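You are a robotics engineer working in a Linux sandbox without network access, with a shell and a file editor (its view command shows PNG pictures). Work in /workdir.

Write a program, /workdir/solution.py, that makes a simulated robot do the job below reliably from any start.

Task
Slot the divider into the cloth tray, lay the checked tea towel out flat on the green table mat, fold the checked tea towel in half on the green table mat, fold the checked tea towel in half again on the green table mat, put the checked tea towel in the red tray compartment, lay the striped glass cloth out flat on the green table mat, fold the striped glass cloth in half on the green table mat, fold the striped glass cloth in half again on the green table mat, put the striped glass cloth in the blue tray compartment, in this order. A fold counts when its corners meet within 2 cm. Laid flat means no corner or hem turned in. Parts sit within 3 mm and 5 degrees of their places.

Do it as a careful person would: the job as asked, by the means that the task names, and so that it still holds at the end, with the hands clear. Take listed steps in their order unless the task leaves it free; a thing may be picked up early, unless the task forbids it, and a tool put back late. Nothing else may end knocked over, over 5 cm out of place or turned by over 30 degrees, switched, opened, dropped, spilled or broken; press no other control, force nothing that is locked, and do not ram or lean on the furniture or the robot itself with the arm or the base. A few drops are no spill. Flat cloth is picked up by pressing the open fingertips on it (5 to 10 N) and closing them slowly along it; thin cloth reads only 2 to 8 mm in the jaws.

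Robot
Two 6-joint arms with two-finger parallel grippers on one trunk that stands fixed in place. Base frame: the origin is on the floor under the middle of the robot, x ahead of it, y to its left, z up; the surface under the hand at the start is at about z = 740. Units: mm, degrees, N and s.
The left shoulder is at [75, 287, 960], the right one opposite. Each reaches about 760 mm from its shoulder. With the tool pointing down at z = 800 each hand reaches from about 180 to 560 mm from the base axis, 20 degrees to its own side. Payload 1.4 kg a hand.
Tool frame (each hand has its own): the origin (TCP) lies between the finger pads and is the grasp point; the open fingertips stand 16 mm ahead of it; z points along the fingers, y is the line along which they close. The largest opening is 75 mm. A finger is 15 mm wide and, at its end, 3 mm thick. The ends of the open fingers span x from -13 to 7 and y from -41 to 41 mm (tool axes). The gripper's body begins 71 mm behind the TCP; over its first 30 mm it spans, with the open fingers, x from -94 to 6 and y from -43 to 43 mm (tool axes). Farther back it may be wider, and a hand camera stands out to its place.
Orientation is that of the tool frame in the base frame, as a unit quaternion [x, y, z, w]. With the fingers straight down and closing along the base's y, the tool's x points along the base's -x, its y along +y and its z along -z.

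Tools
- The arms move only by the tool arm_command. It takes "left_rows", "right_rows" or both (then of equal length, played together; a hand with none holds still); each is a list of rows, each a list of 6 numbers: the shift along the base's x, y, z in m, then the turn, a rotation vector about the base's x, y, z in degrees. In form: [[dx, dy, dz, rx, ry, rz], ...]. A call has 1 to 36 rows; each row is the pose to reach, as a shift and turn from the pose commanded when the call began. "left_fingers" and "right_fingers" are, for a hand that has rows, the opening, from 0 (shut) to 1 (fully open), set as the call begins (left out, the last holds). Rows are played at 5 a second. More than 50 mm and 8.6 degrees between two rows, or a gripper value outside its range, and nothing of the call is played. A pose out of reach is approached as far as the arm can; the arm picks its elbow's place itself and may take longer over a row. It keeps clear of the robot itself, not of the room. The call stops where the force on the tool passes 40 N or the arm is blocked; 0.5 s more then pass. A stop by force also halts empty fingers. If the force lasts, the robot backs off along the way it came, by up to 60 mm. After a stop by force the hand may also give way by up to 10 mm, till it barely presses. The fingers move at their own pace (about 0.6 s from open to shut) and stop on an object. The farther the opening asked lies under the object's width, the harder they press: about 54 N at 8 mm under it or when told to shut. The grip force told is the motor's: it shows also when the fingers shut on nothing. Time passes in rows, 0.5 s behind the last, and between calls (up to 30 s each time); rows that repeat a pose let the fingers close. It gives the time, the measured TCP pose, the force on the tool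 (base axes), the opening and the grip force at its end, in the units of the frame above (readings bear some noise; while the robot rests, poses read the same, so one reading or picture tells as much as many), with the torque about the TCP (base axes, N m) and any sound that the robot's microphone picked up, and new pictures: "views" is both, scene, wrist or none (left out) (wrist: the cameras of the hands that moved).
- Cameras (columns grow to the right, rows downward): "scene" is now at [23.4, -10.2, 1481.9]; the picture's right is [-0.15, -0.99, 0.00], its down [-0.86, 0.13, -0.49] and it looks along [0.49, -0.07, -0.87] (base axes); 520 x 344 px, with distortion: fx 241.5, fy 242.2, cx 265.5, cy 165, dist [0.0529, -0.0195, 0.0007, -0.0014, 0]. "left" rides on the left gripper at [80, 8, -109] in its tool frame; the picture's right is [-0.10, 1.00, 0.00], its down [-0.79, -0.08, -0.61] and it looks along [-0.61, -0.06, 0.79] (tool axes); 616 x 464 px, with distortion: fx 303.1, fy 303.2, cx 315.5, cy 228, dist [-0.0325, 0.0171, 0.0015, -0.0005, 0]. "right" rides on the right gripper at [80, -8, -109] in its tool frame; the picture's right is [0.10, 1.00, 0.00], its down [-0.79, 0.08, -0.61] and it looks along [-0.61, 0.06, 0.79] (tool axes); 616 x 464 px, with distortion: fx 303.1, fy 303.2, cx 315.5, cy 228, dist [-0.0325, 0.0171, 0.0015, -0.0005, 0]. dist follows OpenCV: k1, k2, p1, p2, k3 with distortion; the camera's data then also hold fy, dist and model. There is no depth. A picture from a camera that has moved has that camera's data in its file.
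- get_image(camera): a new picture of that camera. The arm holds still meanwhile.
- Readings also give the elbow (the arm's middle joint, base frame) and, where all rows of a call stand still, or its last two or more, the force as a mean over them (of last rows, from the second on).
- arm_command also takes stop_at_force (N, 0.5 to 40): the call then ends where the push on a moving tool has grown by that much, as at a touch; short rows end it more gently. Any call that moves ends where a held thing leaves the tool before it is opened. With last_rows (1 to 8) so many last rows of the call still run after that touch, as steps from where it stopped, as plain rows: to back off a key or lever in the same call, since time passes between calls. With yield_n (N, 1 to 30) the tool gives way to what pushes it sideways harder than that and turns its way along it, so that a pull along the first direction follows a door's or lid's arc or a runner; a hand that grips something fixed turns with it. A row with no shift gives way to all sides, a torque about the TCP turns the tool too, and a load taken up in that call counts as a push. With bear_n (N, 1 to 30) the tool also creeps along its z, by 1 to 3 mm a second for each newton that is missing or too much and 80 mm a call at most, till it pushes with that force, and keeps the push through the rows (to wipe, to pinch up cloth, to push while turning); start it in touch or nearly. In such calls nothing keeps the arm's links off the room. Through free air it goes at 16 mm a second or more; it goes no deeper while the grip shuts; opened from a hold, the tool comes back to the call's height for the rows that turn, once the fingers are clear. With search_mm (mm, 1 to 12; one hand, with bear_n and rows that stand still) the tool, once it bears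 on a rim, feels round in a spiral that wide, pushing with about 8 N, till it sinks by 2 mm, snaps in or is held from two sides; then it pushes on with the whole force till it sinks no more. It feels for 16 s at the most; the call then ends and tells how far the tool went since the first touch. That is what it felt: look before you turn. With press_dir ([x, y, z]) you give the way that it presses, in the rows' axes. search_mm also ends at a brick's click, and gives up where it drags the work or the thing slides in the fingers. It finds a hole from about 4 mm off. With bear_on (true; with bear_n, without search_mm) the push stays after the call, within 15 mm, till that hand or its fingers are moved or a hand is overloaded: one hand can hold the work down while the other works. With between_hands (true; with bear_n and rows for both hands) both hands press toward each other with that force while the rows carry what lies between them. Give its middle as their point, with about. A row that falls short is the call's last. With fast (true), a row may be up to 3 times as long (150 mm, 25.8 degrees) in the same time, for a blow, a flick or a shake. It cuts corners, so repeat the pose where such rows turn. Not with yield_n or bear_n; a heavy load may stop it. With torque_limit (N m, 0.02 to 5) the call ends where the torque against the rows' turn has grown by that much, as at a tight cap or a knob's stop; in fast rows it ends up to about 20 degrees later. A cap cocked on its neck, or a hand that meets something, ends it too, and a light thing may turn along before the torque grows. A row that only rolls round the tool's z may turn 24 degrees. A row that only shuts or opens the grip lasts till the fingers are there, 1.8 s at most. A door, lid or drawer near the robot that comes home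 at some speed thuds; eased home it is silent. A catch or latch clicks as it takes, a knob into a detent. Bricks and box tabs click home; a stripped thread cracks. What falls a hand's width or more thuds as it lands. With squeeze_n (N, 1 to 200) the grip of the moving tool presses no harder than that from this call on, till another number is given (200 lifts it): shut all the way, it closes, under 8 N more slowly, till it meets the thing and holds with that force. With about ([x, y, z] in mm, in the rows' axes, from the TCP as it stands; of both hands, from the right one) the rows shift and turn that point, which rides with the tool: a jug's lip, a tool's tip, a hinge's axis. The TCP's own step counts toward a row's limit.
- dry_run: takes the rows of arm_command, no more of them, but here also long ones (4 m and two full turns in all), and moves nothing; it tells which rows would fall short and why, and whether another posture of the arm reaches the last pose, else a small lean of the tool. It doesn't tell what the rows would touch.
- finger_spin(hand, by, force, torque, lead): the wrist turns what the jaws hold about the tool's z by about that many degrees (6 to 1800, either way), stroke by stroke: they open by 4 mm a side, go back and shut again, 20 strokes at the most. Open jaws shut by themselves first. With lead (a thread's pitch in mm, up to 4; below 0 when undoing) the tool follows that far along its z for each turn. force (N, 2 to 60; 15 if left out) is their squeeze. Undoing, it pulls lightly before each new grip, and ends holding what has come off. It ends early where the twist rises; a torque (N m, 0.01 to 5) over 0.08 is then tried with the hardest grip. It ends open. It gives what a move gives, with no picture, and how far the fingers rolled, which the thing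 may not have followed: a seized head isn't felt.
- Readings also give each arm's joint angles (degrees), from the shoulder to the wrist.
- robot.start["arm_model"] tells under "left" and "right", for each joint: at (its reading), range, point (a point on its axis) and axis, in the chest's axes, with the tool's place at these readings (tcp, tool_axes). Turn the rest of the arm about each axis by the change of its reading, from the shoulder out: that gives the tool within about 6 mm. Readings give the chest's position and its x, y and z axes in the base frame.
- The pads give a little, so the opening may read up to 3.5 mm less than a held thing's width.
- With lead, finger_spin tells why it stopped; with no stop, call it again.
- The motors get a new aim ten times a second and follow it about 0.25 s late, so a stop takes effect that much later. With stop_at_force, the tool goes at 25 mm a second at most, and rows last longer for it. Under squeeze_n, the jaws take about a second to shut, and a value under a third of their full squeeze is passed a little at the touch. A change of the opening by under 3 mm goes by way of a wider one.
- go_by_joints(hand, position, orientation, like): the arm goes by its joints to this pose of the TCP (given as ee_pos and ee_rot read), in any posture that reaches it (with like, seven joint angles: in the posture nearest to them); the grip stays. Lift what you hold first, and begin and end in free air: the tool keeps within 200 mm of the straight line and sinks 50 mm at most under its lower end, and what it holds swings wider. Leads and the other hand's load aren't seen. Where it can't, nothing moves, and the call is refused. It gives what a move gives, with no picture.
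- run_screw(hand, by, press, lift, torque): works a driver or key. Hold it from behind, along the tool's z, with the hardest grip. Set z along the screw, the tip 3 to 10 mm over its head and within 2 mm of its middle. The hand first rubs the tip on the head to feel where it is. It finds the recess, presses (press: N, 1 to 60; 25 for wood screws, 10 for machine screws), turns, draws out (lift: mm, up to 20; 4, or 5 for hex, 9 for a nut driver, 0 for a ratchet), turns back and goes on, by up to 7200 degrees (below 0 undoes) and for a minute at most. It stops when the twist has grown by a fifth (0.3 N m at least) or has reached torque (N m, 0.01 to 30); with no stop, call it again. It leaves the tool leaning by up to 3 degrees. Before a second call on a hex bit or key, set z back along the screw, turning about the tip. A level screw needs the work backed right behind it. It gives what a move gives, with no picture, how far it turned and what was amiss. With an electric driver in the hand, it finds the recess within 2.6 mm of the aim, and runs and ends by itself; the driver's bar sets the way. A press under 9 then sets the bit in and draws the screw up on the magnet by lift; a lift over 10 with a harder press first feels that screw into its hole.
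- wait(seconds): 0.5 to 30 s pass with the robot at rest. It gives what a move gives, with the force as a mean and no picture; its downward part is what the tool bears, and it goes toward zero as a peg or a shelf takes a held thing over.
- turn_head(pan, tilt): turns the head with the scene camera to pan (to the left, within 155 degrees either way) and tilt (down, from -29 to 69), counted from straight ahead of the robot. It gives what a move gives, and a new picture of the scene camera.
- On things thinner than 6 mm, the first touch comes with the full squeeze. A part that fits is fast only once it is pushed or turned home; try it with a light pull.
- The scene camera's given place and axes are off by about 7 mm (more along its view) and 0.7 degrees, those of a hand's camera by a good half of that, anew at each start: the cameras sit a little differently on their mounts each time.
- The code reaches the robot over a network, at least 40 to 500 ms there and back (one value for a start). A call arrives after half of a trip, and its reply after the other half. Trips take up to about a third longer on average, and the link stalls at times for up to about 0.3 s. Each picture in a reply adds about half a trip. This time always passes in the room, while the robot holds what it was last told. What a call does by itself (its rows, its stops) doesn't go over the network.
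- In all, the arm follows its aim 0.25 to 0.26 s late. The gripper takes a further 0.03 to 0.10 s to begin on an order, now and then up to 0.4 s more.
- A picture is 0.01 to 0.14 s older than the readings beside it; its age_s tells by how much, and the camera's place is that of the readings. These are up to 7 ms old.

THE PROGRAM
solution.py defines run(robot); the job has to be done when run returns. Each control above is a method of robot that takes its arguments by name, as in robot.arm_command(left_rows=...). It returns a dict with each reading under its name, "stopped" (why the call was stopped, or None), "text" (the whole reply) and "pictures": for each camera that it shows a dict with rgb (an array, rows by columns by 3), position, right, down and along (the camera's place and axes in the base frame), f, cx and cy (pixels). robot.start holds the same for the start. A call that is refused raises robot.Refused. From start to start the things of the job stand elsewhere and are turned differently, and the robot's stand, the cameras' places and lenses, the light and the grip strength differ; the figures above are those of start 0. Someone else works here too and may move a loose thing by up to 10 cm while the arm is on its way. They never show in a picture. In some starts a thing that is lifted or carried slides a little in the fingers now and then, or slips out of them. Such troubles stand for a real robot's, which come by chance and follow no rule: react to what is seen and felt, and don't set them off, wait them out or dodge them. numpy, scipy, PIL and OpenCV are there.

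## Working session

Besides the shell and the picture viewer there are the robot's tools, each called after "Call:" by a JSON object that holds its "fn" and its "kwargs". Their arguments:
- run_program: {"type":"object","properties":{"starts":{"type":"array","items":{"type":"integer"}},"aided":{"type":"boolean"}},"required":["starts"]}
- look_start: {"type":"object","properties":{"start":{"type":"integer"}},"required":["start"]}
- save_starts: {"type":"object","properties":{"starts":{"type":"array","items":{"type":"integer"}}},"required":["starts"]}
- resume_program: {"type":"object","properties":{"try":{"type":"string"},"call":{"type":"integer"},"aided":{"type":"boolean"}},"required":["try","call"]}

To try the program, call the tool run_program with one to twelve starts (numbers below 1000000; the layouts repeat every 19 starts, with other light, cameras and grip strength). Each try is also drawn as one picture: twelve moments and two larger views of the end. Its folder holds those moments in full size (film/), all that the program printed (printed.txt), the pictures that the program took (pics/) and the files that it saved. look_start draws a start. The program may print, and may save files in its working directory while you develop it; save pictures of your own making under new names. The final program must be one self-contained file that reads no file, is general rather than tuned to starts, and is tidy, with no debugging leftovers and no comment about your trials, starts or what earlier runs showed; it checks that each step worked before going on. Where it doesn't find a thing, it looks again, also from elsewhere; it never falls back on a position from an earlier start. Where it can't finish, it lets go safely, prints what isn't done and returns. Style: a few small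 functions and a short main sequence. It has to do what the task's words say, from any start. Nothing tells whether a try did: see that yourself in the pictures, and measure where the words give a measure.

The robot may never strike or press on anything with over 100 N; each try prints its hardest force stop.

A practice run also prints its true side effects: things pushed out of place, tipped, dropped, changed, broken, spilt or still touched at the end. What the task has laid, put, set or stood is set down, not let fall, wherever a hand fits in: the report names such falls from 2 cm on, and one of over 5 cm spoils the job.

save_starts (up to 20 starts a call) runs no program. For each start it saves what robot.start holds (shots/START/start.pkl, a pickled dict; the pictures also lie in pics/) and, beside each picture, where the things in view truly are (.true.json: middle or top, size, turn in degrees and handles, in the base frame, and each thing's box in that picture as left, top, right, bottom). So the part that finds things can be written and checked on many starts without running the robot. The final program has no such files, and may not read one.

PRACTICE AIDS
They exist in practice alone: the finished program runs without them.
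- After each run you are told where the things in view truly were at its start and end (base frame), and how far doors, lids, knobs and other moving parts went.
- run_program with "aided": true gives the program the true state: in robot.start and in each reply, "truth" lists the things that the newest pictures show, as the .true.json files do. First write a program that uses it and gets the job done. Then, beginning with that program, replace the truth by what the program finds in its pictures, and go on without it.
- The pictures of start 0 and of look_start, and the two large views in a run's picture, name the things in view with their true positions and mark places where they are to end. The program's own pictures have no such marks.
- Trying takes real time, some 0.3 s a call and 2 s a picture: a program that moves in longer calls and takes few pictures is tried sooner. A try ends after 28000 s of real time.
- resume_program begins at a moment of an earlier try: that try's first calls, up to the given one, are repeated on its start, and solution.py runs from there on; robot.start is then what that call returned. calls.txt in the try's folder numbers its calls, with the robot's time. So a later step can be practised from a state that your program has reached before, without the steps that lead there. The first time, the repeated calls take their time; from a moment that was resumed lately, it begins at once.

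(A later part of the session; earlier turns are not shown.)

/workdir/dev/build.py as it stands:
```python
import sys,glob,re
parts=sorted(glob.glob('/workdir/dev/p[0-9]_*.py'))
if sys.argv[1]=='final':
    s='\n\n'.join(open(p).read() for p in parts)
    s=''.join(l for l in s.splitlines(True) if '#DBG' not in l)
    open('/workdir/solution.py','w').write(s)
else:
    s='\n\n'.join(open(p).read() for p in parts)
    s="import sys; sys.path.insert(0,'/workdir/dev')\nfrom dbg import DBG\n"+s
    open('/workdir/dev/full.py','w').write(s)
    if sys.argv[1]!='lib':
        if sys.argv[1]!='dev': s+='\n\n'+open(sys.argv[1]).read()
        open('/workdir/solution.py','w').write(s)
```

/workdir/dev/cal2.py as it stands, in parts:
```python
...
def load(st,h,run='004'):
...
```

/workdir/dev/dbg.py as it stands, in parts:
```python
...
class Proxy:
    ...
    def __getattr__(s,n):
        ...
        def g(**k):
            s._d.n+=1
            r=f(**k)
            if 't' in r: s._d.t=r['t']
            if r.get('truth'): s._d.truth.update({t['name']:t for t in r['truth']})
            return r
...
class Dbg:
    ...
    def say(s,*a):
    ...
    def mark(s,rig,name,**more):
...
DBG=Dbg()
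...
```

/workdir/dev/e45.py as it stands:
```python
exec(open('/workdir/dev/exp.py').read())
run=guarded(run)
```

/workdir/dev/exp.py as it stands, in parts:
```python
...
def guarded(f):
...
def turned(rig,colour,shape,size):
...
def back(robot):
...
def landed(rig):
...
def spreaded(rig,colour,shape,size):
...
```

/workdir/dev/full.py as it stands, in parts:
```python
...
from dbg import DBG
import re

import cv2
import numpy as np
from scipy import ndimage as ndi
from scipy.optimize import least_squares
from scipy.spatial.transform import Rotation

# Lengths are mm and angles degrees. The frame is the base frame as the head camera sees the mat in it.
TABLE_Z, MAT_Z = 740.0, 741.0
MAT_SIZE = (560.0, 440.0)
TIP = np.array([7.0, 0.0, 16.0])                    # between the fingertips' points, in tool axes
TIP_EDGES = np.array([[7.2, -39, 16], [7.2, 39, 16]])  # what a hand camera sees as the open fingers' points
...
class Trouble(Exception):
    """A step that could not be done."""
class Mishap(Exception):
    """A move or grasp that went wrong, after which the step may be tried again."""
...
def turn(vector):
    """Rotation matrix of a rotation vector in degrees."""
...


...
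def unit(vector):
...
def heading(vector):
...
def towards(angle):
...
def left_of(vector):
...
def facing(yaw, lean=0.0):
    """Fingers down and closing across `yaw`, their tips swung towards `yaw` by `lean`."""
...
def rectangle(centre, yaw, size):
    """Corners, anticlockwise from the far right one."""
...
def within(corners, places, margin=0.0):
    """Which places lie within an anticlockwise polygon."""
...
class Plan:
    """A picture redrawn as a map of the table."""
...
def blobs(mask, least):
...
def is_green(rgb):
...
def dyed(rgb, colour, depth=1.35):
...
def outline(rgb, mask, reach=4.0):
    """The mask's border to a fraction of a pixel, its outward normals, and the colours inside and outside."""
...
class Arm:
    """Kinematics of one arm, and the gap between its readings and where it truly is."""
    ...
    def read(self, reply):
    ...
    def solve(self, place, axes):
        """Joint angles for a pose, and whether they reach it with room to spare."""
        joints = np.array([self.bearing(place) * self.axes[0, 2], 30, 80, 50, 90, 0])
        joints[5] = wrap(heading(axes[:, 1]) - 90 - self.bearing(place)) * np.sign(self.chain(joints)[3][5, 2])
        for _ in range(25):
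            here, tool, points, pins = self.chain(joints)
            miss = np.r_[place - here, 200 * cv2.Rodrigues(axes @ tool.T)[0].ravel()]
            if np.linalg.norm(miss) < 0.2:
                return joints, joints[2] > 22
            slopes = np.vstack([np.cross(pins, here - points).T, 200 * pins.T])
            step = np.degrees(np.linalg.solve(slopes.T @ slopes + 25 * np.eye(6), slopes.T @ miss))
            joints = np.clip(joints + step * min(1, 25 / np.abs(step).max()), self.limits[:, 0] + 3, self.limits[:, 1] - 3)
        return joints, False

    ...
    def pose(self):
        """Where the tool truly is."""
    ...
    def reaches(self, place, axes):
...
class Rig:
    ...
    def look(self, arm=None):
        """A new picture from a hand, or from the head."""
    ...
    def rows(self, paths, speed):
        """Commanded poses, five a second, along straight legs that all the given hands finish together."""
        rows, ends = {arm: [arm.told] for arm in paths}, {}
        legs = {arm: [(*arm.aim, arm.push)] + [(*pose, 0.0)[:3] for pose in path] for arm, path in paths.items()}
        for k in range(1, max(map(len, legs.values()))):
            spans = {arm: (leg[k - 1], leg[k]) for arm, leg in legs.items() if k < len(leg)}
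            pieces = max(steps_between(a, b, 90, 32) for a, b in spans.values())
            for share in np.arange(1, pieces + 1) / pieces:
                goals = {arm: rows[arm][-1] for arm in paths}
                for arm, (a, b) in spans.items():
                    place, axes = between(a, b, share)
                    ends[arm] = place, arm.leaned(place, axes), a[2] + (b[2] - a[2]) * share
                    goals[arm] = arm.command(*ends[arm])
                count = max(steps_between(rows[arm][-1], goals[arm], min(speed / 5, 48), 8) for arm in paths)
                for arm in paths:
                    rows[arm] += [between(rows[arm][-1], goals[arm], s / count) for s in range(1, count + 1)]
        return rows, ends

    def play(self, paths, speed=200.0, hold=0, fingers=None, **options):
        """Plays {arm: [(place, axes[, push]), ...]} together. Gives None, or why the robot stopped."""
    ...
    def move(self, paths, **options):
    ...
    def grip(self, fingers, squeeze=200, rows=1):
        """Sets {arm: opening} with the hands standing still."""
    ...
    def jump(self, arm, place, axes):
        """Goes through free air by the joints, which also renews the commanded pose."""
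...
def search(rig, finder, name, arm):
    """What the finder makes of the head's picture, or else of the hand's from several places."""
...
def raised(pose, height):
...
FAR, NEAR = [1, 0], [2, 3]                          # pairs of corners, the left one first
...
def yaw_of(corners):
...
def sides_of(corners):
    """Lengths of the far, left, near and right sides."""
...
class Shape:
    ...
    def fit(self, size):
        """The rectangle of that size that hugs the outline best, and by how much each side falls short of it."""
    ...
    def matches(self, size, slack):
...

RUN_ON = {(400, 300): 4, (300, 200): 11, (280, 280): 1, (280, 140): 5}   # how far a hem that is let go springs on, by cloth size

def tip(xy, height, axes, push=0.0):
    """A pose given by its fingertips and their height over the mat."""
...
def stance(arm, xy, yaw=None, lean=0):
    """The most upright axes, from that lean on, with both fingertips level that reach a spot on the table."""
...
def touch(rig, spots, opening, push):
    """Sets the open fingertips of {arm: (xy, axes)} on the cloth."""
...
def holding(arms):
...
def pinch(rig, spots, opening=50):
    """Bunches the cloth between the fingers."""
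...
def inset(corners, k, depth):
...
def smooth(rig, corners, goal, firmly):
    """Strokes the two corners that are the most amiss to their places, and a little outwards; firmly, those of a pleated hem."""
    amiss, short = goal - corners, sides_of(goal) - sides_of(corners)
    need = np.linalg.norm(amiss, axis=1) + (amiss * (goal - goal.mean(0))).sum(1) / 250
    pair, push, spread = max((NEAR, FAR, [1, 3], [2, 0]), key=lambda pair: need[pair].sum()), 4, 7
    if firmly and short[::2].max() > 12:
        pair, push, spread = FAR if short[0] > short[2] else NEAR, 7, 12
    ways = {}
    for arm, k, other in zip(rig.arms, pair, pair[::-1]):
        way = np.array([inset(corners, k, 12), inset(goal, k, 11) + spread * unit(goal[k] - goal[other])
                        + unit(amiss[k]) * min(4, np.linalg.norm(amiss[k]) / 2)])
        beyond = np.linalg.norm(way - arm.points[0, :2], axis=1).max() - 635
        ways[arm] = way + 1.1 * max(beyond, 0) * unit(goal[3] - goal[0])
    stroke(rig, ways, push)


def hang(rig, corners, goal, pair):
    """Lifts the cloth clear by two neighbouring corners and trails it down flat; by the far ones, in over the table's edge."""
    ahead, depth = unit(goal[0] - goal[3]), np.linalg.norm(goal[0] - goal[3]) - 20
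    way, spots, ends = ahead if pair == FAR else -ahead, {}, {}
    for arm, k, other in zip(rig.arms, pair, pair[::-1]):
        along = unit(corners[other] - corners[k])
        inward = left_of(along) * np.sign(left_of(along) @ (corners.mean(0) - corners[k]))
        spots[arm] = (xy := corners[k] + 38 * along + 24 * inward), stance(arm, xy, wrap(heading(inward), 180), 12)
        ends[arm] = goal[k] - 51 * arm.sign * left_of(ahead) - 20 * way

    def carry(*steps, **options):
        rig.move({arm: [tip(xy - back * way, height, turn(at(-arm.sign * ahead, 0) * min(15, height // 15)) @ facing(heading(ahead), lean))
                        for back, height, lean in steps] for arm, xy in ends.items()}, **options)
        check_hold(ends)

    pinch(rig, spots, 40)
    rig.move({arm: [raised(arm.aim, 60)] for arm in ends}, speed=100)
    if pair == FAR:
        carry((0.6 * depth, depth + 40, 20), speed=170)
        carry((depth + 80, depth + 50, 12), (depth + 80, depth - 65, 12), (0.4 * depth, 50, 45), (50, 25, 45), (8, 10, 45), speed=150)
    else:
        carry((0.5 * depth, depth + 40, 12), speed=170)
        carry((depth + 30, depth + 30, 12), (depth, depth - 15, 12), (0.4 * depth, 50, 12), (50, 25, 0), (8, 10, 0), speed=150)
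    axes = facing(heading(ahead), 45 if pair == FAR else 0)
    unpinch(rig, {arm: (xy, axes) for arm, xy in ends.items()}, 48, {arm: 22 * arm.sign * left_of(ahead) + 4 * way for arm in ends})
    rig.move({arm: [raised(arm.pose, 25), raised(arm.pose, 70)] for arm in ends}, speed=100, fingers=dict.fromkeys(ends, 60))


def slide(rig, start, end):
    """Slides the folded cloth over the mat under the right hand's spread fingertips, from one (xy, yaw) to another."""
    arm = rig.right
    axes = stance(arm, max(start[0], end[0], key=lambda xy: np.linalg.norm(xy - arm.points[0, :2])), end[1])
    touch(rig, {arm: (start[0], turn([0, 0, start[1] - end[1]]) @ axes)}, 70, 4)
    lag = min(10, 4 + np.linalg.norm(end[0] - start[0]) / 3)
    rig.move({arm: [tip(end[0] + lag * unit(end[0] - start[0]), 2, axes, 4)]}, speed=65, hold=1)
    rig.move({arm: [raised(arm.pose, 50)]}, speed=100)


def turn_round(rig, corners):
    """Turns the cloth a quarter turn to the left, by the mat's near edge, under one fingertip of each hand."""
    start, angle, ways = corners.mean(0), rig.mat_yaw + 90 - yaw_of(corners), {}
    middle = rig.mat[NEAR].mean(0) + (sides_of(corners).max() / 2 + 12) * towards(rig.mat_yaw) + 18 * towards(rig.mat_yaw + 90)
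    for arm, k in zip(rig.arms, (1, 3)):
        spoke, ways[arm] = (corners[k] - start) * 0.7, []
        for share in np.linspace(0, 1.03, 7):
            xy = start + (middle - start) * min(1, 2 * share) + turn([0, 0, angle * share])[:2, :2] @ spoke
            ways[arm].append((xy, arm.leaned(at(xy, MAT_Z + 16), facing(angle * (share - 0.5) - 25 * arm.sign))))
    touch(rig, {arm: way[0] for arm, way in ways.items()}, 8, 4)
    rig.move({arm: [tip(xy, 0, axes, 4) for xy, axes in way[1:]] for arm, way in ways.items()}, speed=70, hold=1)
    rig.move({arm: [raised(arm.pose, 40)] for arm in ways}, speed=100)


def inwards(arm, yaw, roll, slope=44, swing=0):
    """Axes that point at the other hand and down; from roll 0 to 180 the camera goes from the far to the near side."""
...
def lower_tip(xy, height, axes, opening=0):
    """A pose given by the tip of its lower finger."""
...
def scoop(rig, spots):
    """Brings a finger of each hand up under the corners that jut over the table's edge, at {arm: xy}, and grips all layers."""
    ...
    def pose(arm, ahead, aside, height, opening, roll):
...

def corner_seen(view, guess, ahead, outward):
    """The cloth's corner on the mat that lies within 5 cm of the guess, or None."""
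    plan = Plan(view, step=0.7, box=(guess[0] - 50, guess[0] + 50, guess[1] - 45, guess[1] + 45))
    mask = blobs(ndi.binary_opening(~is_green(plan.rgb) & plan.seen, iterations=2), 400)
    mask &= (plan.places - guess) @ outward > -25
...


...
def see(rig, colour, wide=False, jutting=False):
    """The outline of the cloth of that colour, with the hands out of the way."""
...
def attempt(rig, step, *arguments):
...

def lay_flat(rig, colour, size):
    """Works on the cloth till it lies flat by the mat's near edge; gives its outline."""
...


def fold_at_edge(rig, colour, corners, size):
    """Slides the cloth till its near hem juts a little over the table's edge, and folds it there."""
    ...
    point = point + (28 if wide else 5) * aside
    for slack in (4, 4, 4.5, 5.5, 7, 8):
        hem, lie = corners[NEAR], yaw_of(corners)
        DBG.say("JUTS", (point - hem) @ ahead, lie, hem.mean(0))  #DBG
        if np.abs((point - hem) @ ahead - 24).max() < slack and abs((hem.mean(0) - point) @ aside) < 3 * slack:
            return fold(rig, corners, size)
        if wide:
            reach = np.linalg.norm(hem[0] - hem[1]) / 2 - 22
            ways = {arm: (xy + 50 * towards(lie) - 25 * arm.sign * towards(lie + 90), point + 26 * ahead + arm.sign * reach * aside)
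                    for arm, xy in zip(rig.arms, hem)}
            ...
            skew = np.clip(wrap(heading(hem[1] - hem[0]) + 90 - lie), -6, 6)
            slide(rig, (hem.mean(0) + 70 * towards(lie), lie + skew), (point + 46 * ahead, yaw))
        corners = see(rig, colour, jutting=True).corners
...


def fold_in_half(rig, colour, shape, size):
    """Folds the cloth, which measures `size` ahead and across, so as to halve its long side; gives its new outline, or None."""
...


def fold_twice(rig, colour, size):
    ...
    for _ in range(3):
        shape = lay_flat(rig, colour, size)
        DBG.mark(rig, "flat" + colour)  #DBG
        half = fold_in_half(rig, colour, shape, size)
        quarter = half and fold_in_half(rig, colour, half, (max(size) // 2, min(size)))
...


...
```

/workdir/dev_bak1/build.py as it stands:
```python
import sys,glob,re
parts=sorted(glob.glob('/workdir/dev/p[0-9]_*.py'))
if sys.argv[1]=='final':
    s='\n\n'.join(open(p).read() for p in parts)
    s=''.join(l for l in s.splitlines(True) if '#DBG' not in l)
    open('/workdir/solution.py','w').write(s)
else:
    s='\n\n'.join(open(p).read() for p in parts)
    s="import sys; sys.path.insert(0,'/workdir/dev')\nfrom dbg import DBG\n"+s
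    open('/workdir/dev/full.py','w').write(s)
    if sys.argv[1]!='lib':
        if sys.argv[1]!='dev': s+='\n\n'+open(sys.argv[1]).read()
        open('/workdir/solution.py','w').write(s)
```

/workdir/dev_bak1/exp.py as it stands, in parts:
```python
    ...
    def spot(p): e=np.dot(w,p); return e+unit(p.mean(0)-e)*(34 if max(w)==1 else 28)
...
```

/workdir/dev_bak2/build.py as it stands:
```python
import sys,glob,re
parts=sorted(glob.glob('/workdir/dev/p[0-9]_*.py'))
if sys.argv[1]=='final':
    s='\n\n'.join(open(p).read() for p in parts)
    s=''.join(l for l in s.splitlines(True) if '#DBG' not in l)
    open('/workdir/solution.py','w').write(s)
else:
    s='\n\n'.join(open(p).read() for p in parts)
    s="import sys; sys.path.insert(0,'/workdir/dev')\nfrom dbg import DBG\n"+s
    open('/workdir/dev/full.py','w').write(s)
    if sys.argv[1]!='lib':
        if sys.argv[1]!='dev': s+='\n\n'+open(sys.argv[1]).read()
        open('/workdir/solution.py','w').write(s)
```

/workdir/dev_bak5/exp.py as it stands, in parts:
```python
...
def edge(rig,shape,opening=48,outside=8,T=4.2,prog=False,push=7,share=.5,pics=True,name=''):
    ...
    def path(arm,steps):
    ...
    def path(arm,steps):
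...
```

View /workdir/v.png

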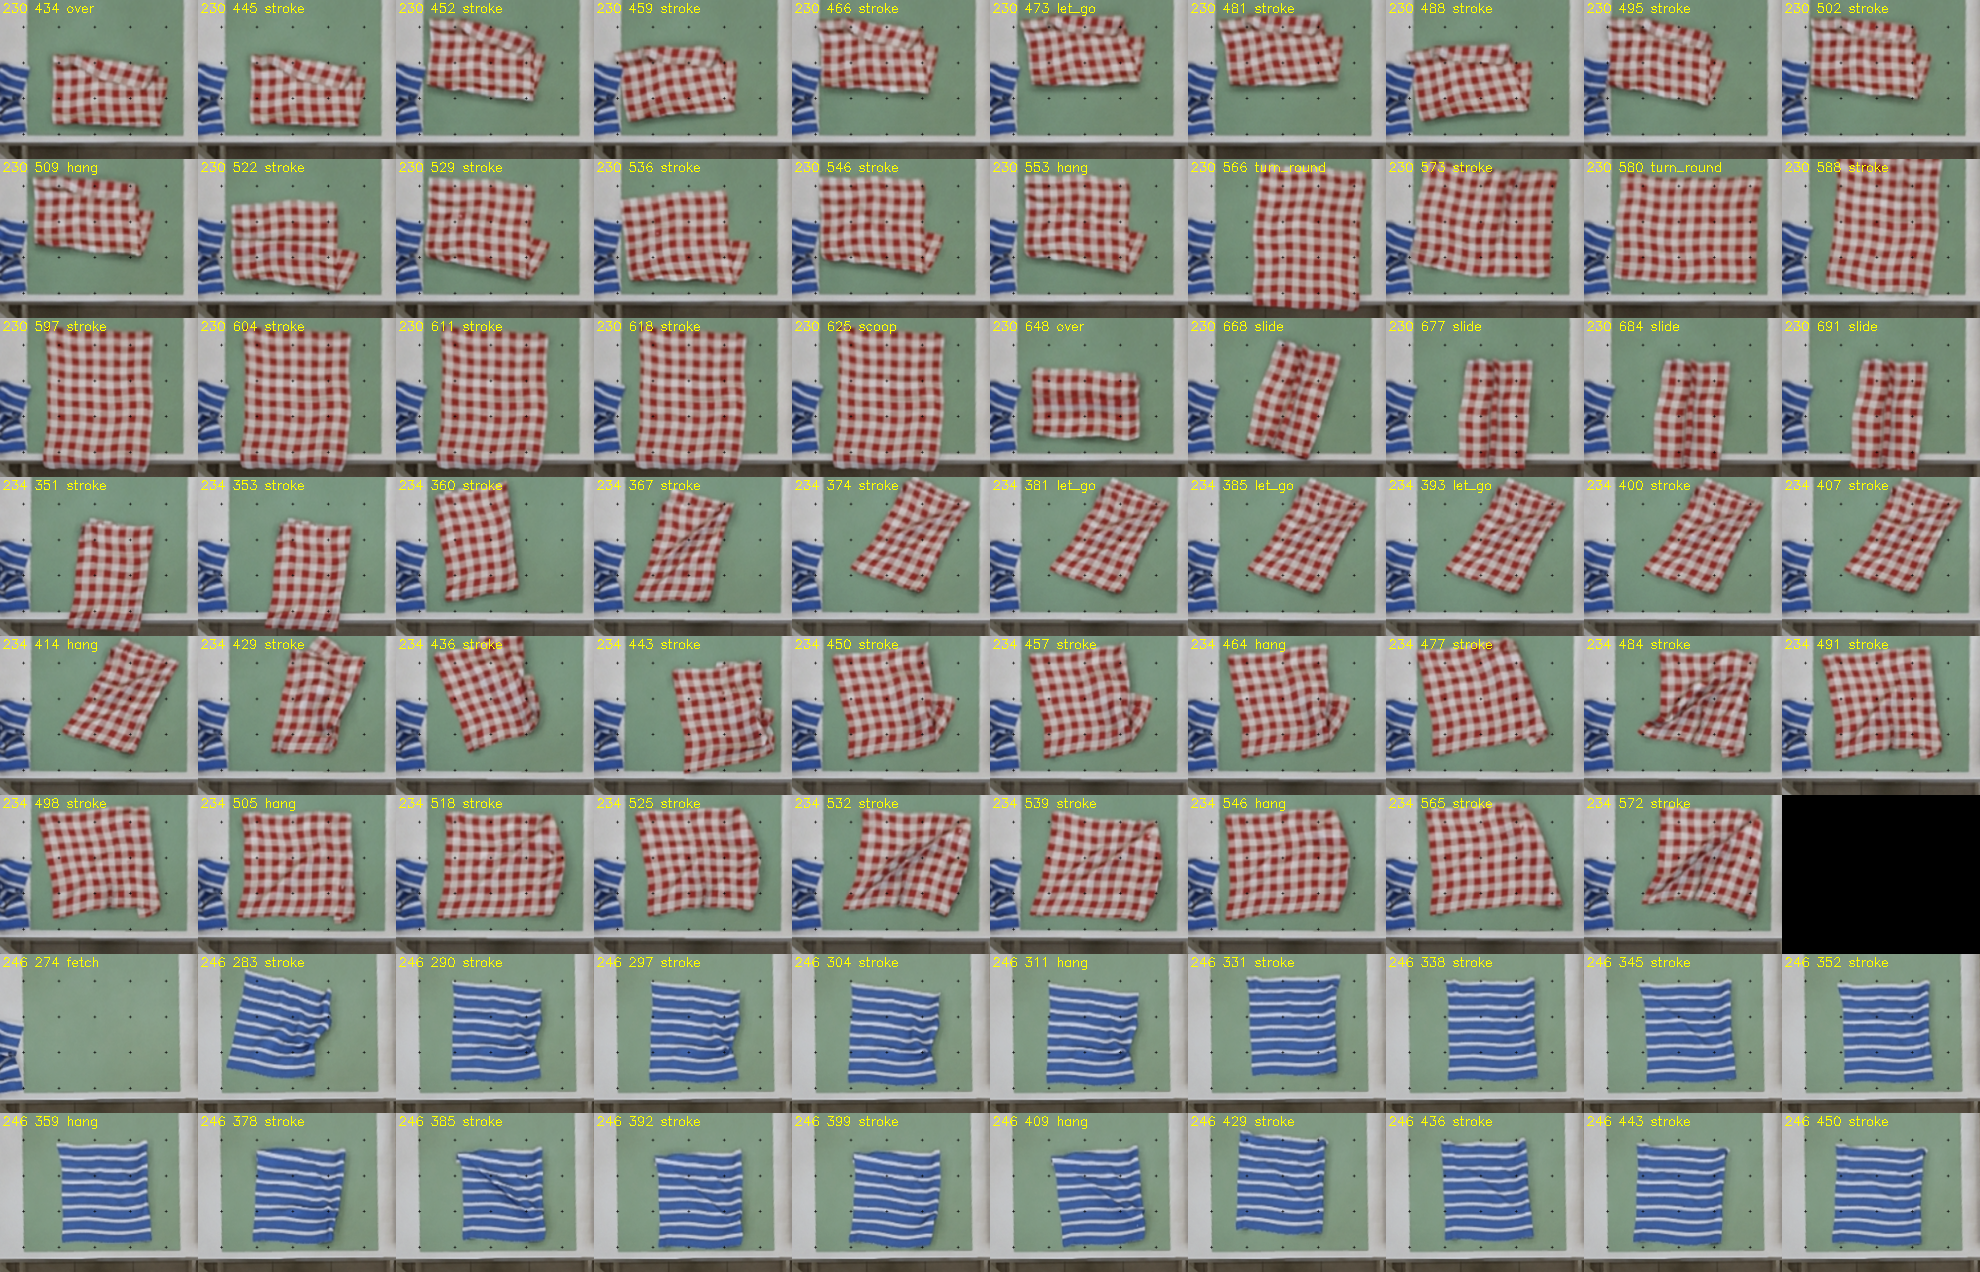

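```bash
cd /workdir; cp -r dev dev_bak9; python3 - <<'E'
import re
def sub(f,a,b):
    s=open(f).read(); assert s.count(a)==1,(f,a,s.count(a)); open(f,'w').write(s.replace(a,b))
def func(f,name,new):
    s=open(f).read(); m=re.search(r'^def '+name+r'\(.*?(?=^def |^class |\Z)',s,re.S|re.M); open(f,'w').write(s[:m.start()]+new.strip('\n')+'\n'+('\n\n' if m.end()<len(s) else '')+s[m.end():])
open('dev/ed.py','w').write('''import re
def sub(f,a,b):
    s=open(f).read(); assert s.count(a)==1,(f,a,s.count(a)); open(f,'w').write(s.replace(a,b))
def func(f,name,new):
    s=open(f).read(); m=re.search(r'^def '+name+r'\\(.*?(?=^def |^class |\\Z)',s,re.S|re.M); open(f,'w').write(s[:m.start()]+new.strip('\\n')+'\\n'+('\\n\\n' if m.end()<len(s) else '')+s[m.end():])
P1,P2,P3,P4,P5=['/workdir/dev/'+n+'.py' for n in ('p1_core','p2_divider','p3_cloth','p4_fold','p5_job')]
EXP,DB='/workdir/dev/exp.py','/workdir/dev/dbg.py'
''')
exec(open('dev/ed.py').read())
sub(P1,'joints[2] > 22','joints[2] > 32')
sub(P1,'''        for arm in paths:
            if arm.adrift:
                self.jump(arm, *paths[arm][-1])
''','''        for arm in 3 * list(paths):
            if arm.adrift and self.jump(arm, *paths[arm][-1]):
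                self.play({arm: [(arm.aim[0] + [0, 40 * arm.sign, 20], arm.aim[1])]})
''')
sub(P4,'RUN_ON = {(400, 300): 4, (300, 200): 11, (280, 280): 1, (280, 140): 5}   # how far a hem that is let go springs on, by cloth size',
 '# How far the left and the right corner of a turned hem spring on when let go, by the size of the cloth.\nRUN_ON = {(400, 300): (16, 11), (300, 200): (11, 9), (280, 280): (-4, 1), (280, 140): (5, 4)}')
func(P4,'fetch','''
def fetch(rig, corners, goal, depth, lift):
    """Draws the cloth towards the goal by its leading corner, lifted or under the fingertips, along its diagonal at the last."""
    k = ((goal - goal.mean(0)) @ (goal.mean(0) - corners.mean(0))).argmax()
    start, end = inset(corners, k, depth), inset(goal, k, depth - (2 if lift else 6))
    bend = np.array([start[0], end[1] + np.clip(start[1] - end[1], *np.multiply([-0.8, 0.8], abs(end[0] - start[0])))])
    way = np.vstack([np.linspace(start, bend, 5), np.linspace(bend, end, 7)[1:]])
    arm = rig.left if np.linalg.norm(start - rig.right.points[0, :2]) > 590 else rig.right
    way = [xy for xy in way if np.linalg.norm(xy - arm.points[0, :2]) < 620] or [start]
    axes = stance(arm, start)
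    if lift:
        pinch(rig, {arm: (start, axes)})
        rig.move({arm: [tip(start, 20, axes)] + [tip(xy, 25, axes) for xy in way] + [tip(way[-1], 4, axes)]}, speed=150, hold=1)
        rig.grip({arm: 40})
    else:
        touch(rig, {arm: (start, axes)}, 8, 5)
        rig.move({arm: [tip(xy, 0, axes, 5) for xy in way]}, speed=110, hold=1)
        rig.move({arm: [raised(arm.pose, 40)]}, speed=100)
''')
sub(P4,'''    way, spots, ends = ahead if pair == FAR else -ahead, {}, {}
''','''    way, spots, ends = ahead if pair == FAR else -ahead, {}, {}
    width = min(np.linalg.norm(goal[0] - goal[1]), np.linalg.norm(np.subtract(*corners[pair])) + 25)
    middle = goal[pair].mean(0) - (max(20, depth - 300) if pair == FAR else 20) * way
''')
sub(P4,'ends[arm] = goal[k] - 51 * arm.sign * left_of(ahead) - 20 * way','ends[arm] = middle + (width / 2 - 51) * arm.sign * left_of(ahead)')
sub(P4,'''    rig.move({arm: [tip(end[0] + lag * unit(end[0] - start[0]), 2, axes, 4)]}, speed=65, hold=1)
''','''    axes = turn([0, 0, np.clip(end[1] - start[1], -3, 3)]) @ axes
    rig.move({arm: [tip(end[0] + lag * unit(end[0] - start[0]), 2, axes, 4)]}, speed=65, hold=1)
''')
sub(P4,'np.linspace(0, 1.03, 7)','np.linspace(0, 1.06, 7)')
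func(P4,'corner_seen','''
def corner_seen(view, mat, guess, way, height):
    """The point of the cloth on the mat, near the guess, that lies farthest along the way; or None."""
    plan = Plan(view, MAT_Z + height, 0.8, (guess[0] - 45, guess[0] + 55, guess[1] - 60, guess[1] + 60))
    mask = blobs(ndi.binary_opening(~is_green(plan.rgb) & plan.seen & within(mat, plan.places, 10), iterations=2), 150)
    places = plan.places[mask]
    corner = places[(places @ way).argmax()] if len(places) else None
    DBG.corner(plan, mask, guess, corner)  #DBG
    return corner if corner is not None and np.abs(corner - guess).max() < 52 else None


def left_behind(rig, colour, spot):
    """Whether a layer of the cloth still lies by that spot of the table's edge."""
    plan = Plan(rig.look(), step=1.0, box=(spot[0] - 25, spot[0] + 8, spot[1] - 45, spot[1] + 20))
    DBG.say("BEHIND", dyed(plan.rgb, colour).mean())  #DBG
    DBG.top(rig.look(), "behind", res=1, box=(int(spot[0]) - 40, int(spot[0]) + 90, int(spot[1]) - 110, int(spot[1]) + 50))  #DBG
    return dyed(plan.rgb, colour).mean() > 0.12
''')
func(P4,'fold','''
def fold(rig, colour, corners, size, deeper):
    """Takes the cloth's near corners at the table's edge and turns them over on to the far ones; where one slips, lays them back."""
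    (point, yaw), along, doubled = rig.edge, towards(yaw_of(corners)), size[1] < 240
    drag, top = max(0.0, size[0] - 300), 0.39 * size[0]         # a long cloth is drawn nearer, within reach
    starts, grips, targets = {}, {}, dict(zip(rig.arms, corners[FAR] - drag * along))
    for arm, corner, depth, run_on in zip(rig.arms, corners[NEAR], (23 + (2 + deeper) * doubled, 20), RUN_ON[size]):
        jut = (point - corner) @ towards(yaw)
        starts[arm] = corner + jut * along - arm.sign * depth * left_of(along)
        grips[arm] = (jut + run_on) * along + (arm.sign * depth - 5 * doubled) * left_of(along)
        DBG.say("JUT", jut, starts[arm], targets[arm])  #DBG

    def carry(*steps, opening=0, **options):
        stop = rig.play({arm: [lower_tip(xy + (targets[arm] - grips[arm] - xy) * share + arm.sign * out * left_of(along), height,
                                         inwards(arm, heading(along), roll, slope), opening) for share, out, height, roll, slope in steps]
                         for arm, xy in starts.items()}, fingers=dict.fromkeys(starts, opening), **options)
        return not stop and holding(starts)

    def release(share, roll):
        carry((share, 0, 11, roll, 36), opening=18, speed=60, squeeze_n=200)
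        carry(*[(share, out, height, roll, 36) for out, height in ((0, 11), (18, 10), (38, 10), (50, 50))], opening=36, speed=60)

    scoop(rig, starts)
    caught = holding(starts) and not (doubled and (rig.left.width < 1.8 or left_behind(rig, colour, starts[rig.left])))
    rise = (0.12, 0, top + 0.7 * drag, 80, 42) if drag else (0.25, 0, 0.8 * top, 80, 42)
    if not (caught and carry(rise, (0.5, 0, top, 110, 42), speed=90, hold=2)):
        carry((0.15, 0, 70, 80, 42), (0.08, 0, 11, 60, 36), speed=90)
        release(0.08, 60)
        raise Mishap("a corner has slipped")
    for arm in starts:
        guess = targets[arm] - 18 * along
        corner = corner_seen(rig.look(arm), rig.mat, guess, along + 1.2 * arm.sign * left_of(along), 6 if doubled else 2)
        DBG.say("CORNER", None if corner is None else corner - targets[arm], arm.pose[0] - arm.aim[0])  #DBG
        targets[arm] = guess if corner is None else corner
    carry((0.76, 0, 0.6 * top, 150, 40), (0.82, 0, 50, 165, 36), speed=90, hold=1)
    for arm in starts:  #DBG
        corner = corner_seen(rig.look(arm), rig.mat, targets[arm] + 15 * along, along + 1.2 * arm.sign * left_of(along), 6 if doubled else 2)  #DBG
        DBG.say("SECOND", None if corner is None else corner - targets[arm])  #DBG
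    carry((0.97, 0, 28, 168, 36), (1, 0, 11, 172, 36), speed=70, hold=1)
    DBG.landed(rig)  #DBG
    release(1, 172)
''')
func(P5,'lay_flat','''
def by_near_edge(rig, size):
    """The place on the mat for a cloth that measures `size` ahead and across."""
    return rectangle(rig.mat[NEAR].mean(0) + min(size[0] / 2 + 30, 216) * towards(rig.mat_yaw), rig.mat_yaw, size)


def lay_flat(rig, colour, size):
    """Works on the cloth till it lies flat by the mat's near edge; gives its outline and its size ahead and across."""
    remedies, faults = itertools.cycle([FAR, NEAR, None, NEAR, FAR, None]), []
    for step in range(40):
        shape = see(rig, colour, wide=step == 0)
        sides = sides_of(shape.corners)
        size = tuple(sorted(size, reverse=bool(step > 1 and sides[1::2].min() > 330 > sides[::2].max())))
        goal, (corners, short) = by_near_edge(rig, size), shape.fit(size)
        placed = np.linalg.norm(corners - goal, axis=1).max() < 30 and within(rig.mat, corners, 4).all()
        fault = max(short.max(), (sides_of(goal) - sides).max())
        DBG.say("flat?", colour, f"on {shape.on_mat:.2f} area {shape.area / np.prod(size):.2f}", short.max(1), sides_of(shape.corners), (corners - goal).mean(0), yaw_of(corners), placed)  #DBG
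        if placed and fault < 9 + min(len(faults), 6):
            return shape, size
        if shape.on_mat < 0.5:
            lift = max(size) > 300 or step % 4 == 3
            attempt(rig, fetch, shape.corners, goal + [0.18 * (goal.mean(0) - shape.middle)[0], size[1] / 3 - 90],
                    22 if lift else 17 + 9 * (step % 4), lift)
        elif len(faults) < (3 if shape.area > 0.62 * np.prod(size) else min(step, 1)) or 2 < len(faults) < 9 and (fault < 20 or fault < faults[-2] - 8):
            faults.append(fault)
            attempt(rig, smooth, shape.corners, corners if placed else goal, len(faults) > 2)
        else:
            pair, faults = next(remedies), []
            attempt(rig, *((hang, shape.corners, goal, pair) if pair else (turn_round, shape.corners)))
    raise Trouble("it would not lie flat")
''')
sub(P1,'import re\n','import itertools\nimport re\n')
sub(P5,'def fold_at_edge(rig, colour, corners, size):','def fold_at_edge(rig, colour, corners, size, deeper):')
sub(P5,'for slack in (4, 4, 4.5, 5.5, 7, 8):','for slack in (4, 4, 4.5, 5, 6, 7, 8, 9):')
sub(P5,'@ ahead - 24).max()','@ ahead - 25.5).max()')
sub(P5,'return fold(rig, corners, size)','return fold(rig, colour, corners, size, deeper)')
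sub(P5,'point + 26 * ahead + arm.sign','point + 24 * ahead + arm.sign')
sub(P5,'(point + 46 * ahead, yaw)','(point + 45 * ahead, yaw)')
func(P5,'fold_in_half','''
def square_up(rig, colour, shape, size):
    """Strokes out the pleats and the slant that handling has left in an unfolded cloth; gives its outline."""
    for _ in range(4):
        if sides_of(shape.corners)[::2].min() > size[1] - 15 and abs(yaw_of(shape.corners) - rig.mat_yaw) < 5:
            break
        attempt(rig, smooth, shape.corners, rectangle(shape.middle, rig.mat_yaw, size), True)
        shape = see(rig, colour)
        DBG.spreaded(rig, colour, shape, size)  #DBG
    return shape


def fold_in_half(rig, colour, shape, size):
    """Folds the cloth, which measures `size` ahead and across, so as to halve its long side; gives its new outline, or None."""
    long, short = max(size), min(size)
    for tried in range(4):
        if size[1] > size[0] and np.diff(sides_of(shape.corners))[::2].sum() < 0:
            attempt(rig, turn_round, shape.corners)
            shape = see(rig, colour)
            DBG.turned(rig, colour, shape, size[::-1])  #DBG
        if short > 240:
            shape = square_up(rig, colour, shape, (long, short))
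        if shape.matches((long, short), 30):
            folded = attempt(rig, fold_at_edge, colour, shape.corners, (long, short), 4 * tried)
            shape = see(rig, colour, jutting=not folded)
            if folded:
                DBG.folded(rig, colour, shape, (long / 2, short))  #DBG
                even = shape.matches((long / 2, short), 22) and sides_of(shape.corners)[1::2].mean() < long / 2 + 12
                return shape if even else None
    return None
''')
sub(P5,'''        shape = lay_flat(rig, colour, size)
        DBG.mark(rig, "flat" + colour)  #DBG
''','''        shape, size = lay_flat(rig, colour, size)
        DBG.mark(rig, "flat" + colour)  #DBG
''')
sub(DB,"            s._d.n+=1\n","            s._d.n+=1\n            if s._d.t>getattr(s._d,'cap',1e9): raise TimeoutError('cap')\n")
open('dev/e45.py','w').write("exec(open('/workdir/dev/exp.py').read())\nDBG.cap=960; DBG.pics=(3,)\nrun=guarded(run)\n")
E
python3 dev/build.py dev/e45.py; python3 -m pyflakes dev/full.py 2>&1 | head; python3 -c "import ast;ast.parse(open('solution.py').read())"
```

```text
python3.13: No module named pyflakes
```

```bash
cd /workdir; python3 - <<'E'
exec(open('dev/ed.py').read())
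sub(P4,'''        beyond = np.linalg.norm(way - arm.points[0, :2], axis=1).max() - 635
        ways[arm] = way + 1.1 * max(beyond, 0) * unit(goal[3] - goal[0])
''','''        too_far = np.linalg.norm(way - arm.points[0, :2], axis=1).max() - 630
        too_near = ((rig.edge[0] - way) @ towards(rig.edge[1])).max() + 15
        ways[arm] = way + (1.1 * max(too_far, 0) - max(too_near, 0)) * unit(goal[3] - goal[0])
''')
E
python3 dev/build.py dev/e45.py; python3 - <<'E'
import sys,pickle; sys.path.insert(0,'/workdir/dev')
from full import *
import glob
for f in sorted(glob.glob('/workdir/runs/086_*/m_cal.pkl'))[:12]:
    st=pickle.load(open(f,'rb')); out=[]
    for d in st['arms']:
        a=Arm.__new__(Arm); a.__dict__.update(d)
        r=560
        while a.reaches(*tip(a.points[0,:2]+r*towards(-a.sign*14),0,facing(-a.sign*14,45))[:2]): r+=4
        out.append(r)
    print(out,end=' ')
E
```

```text
[688, 692] [660, 684] [664, 700] [676, 684] [692, 664] [684, 688] [680, 672] [692, 692] [692, 676] [648, 664] [684, 684] [680, 692] 
```

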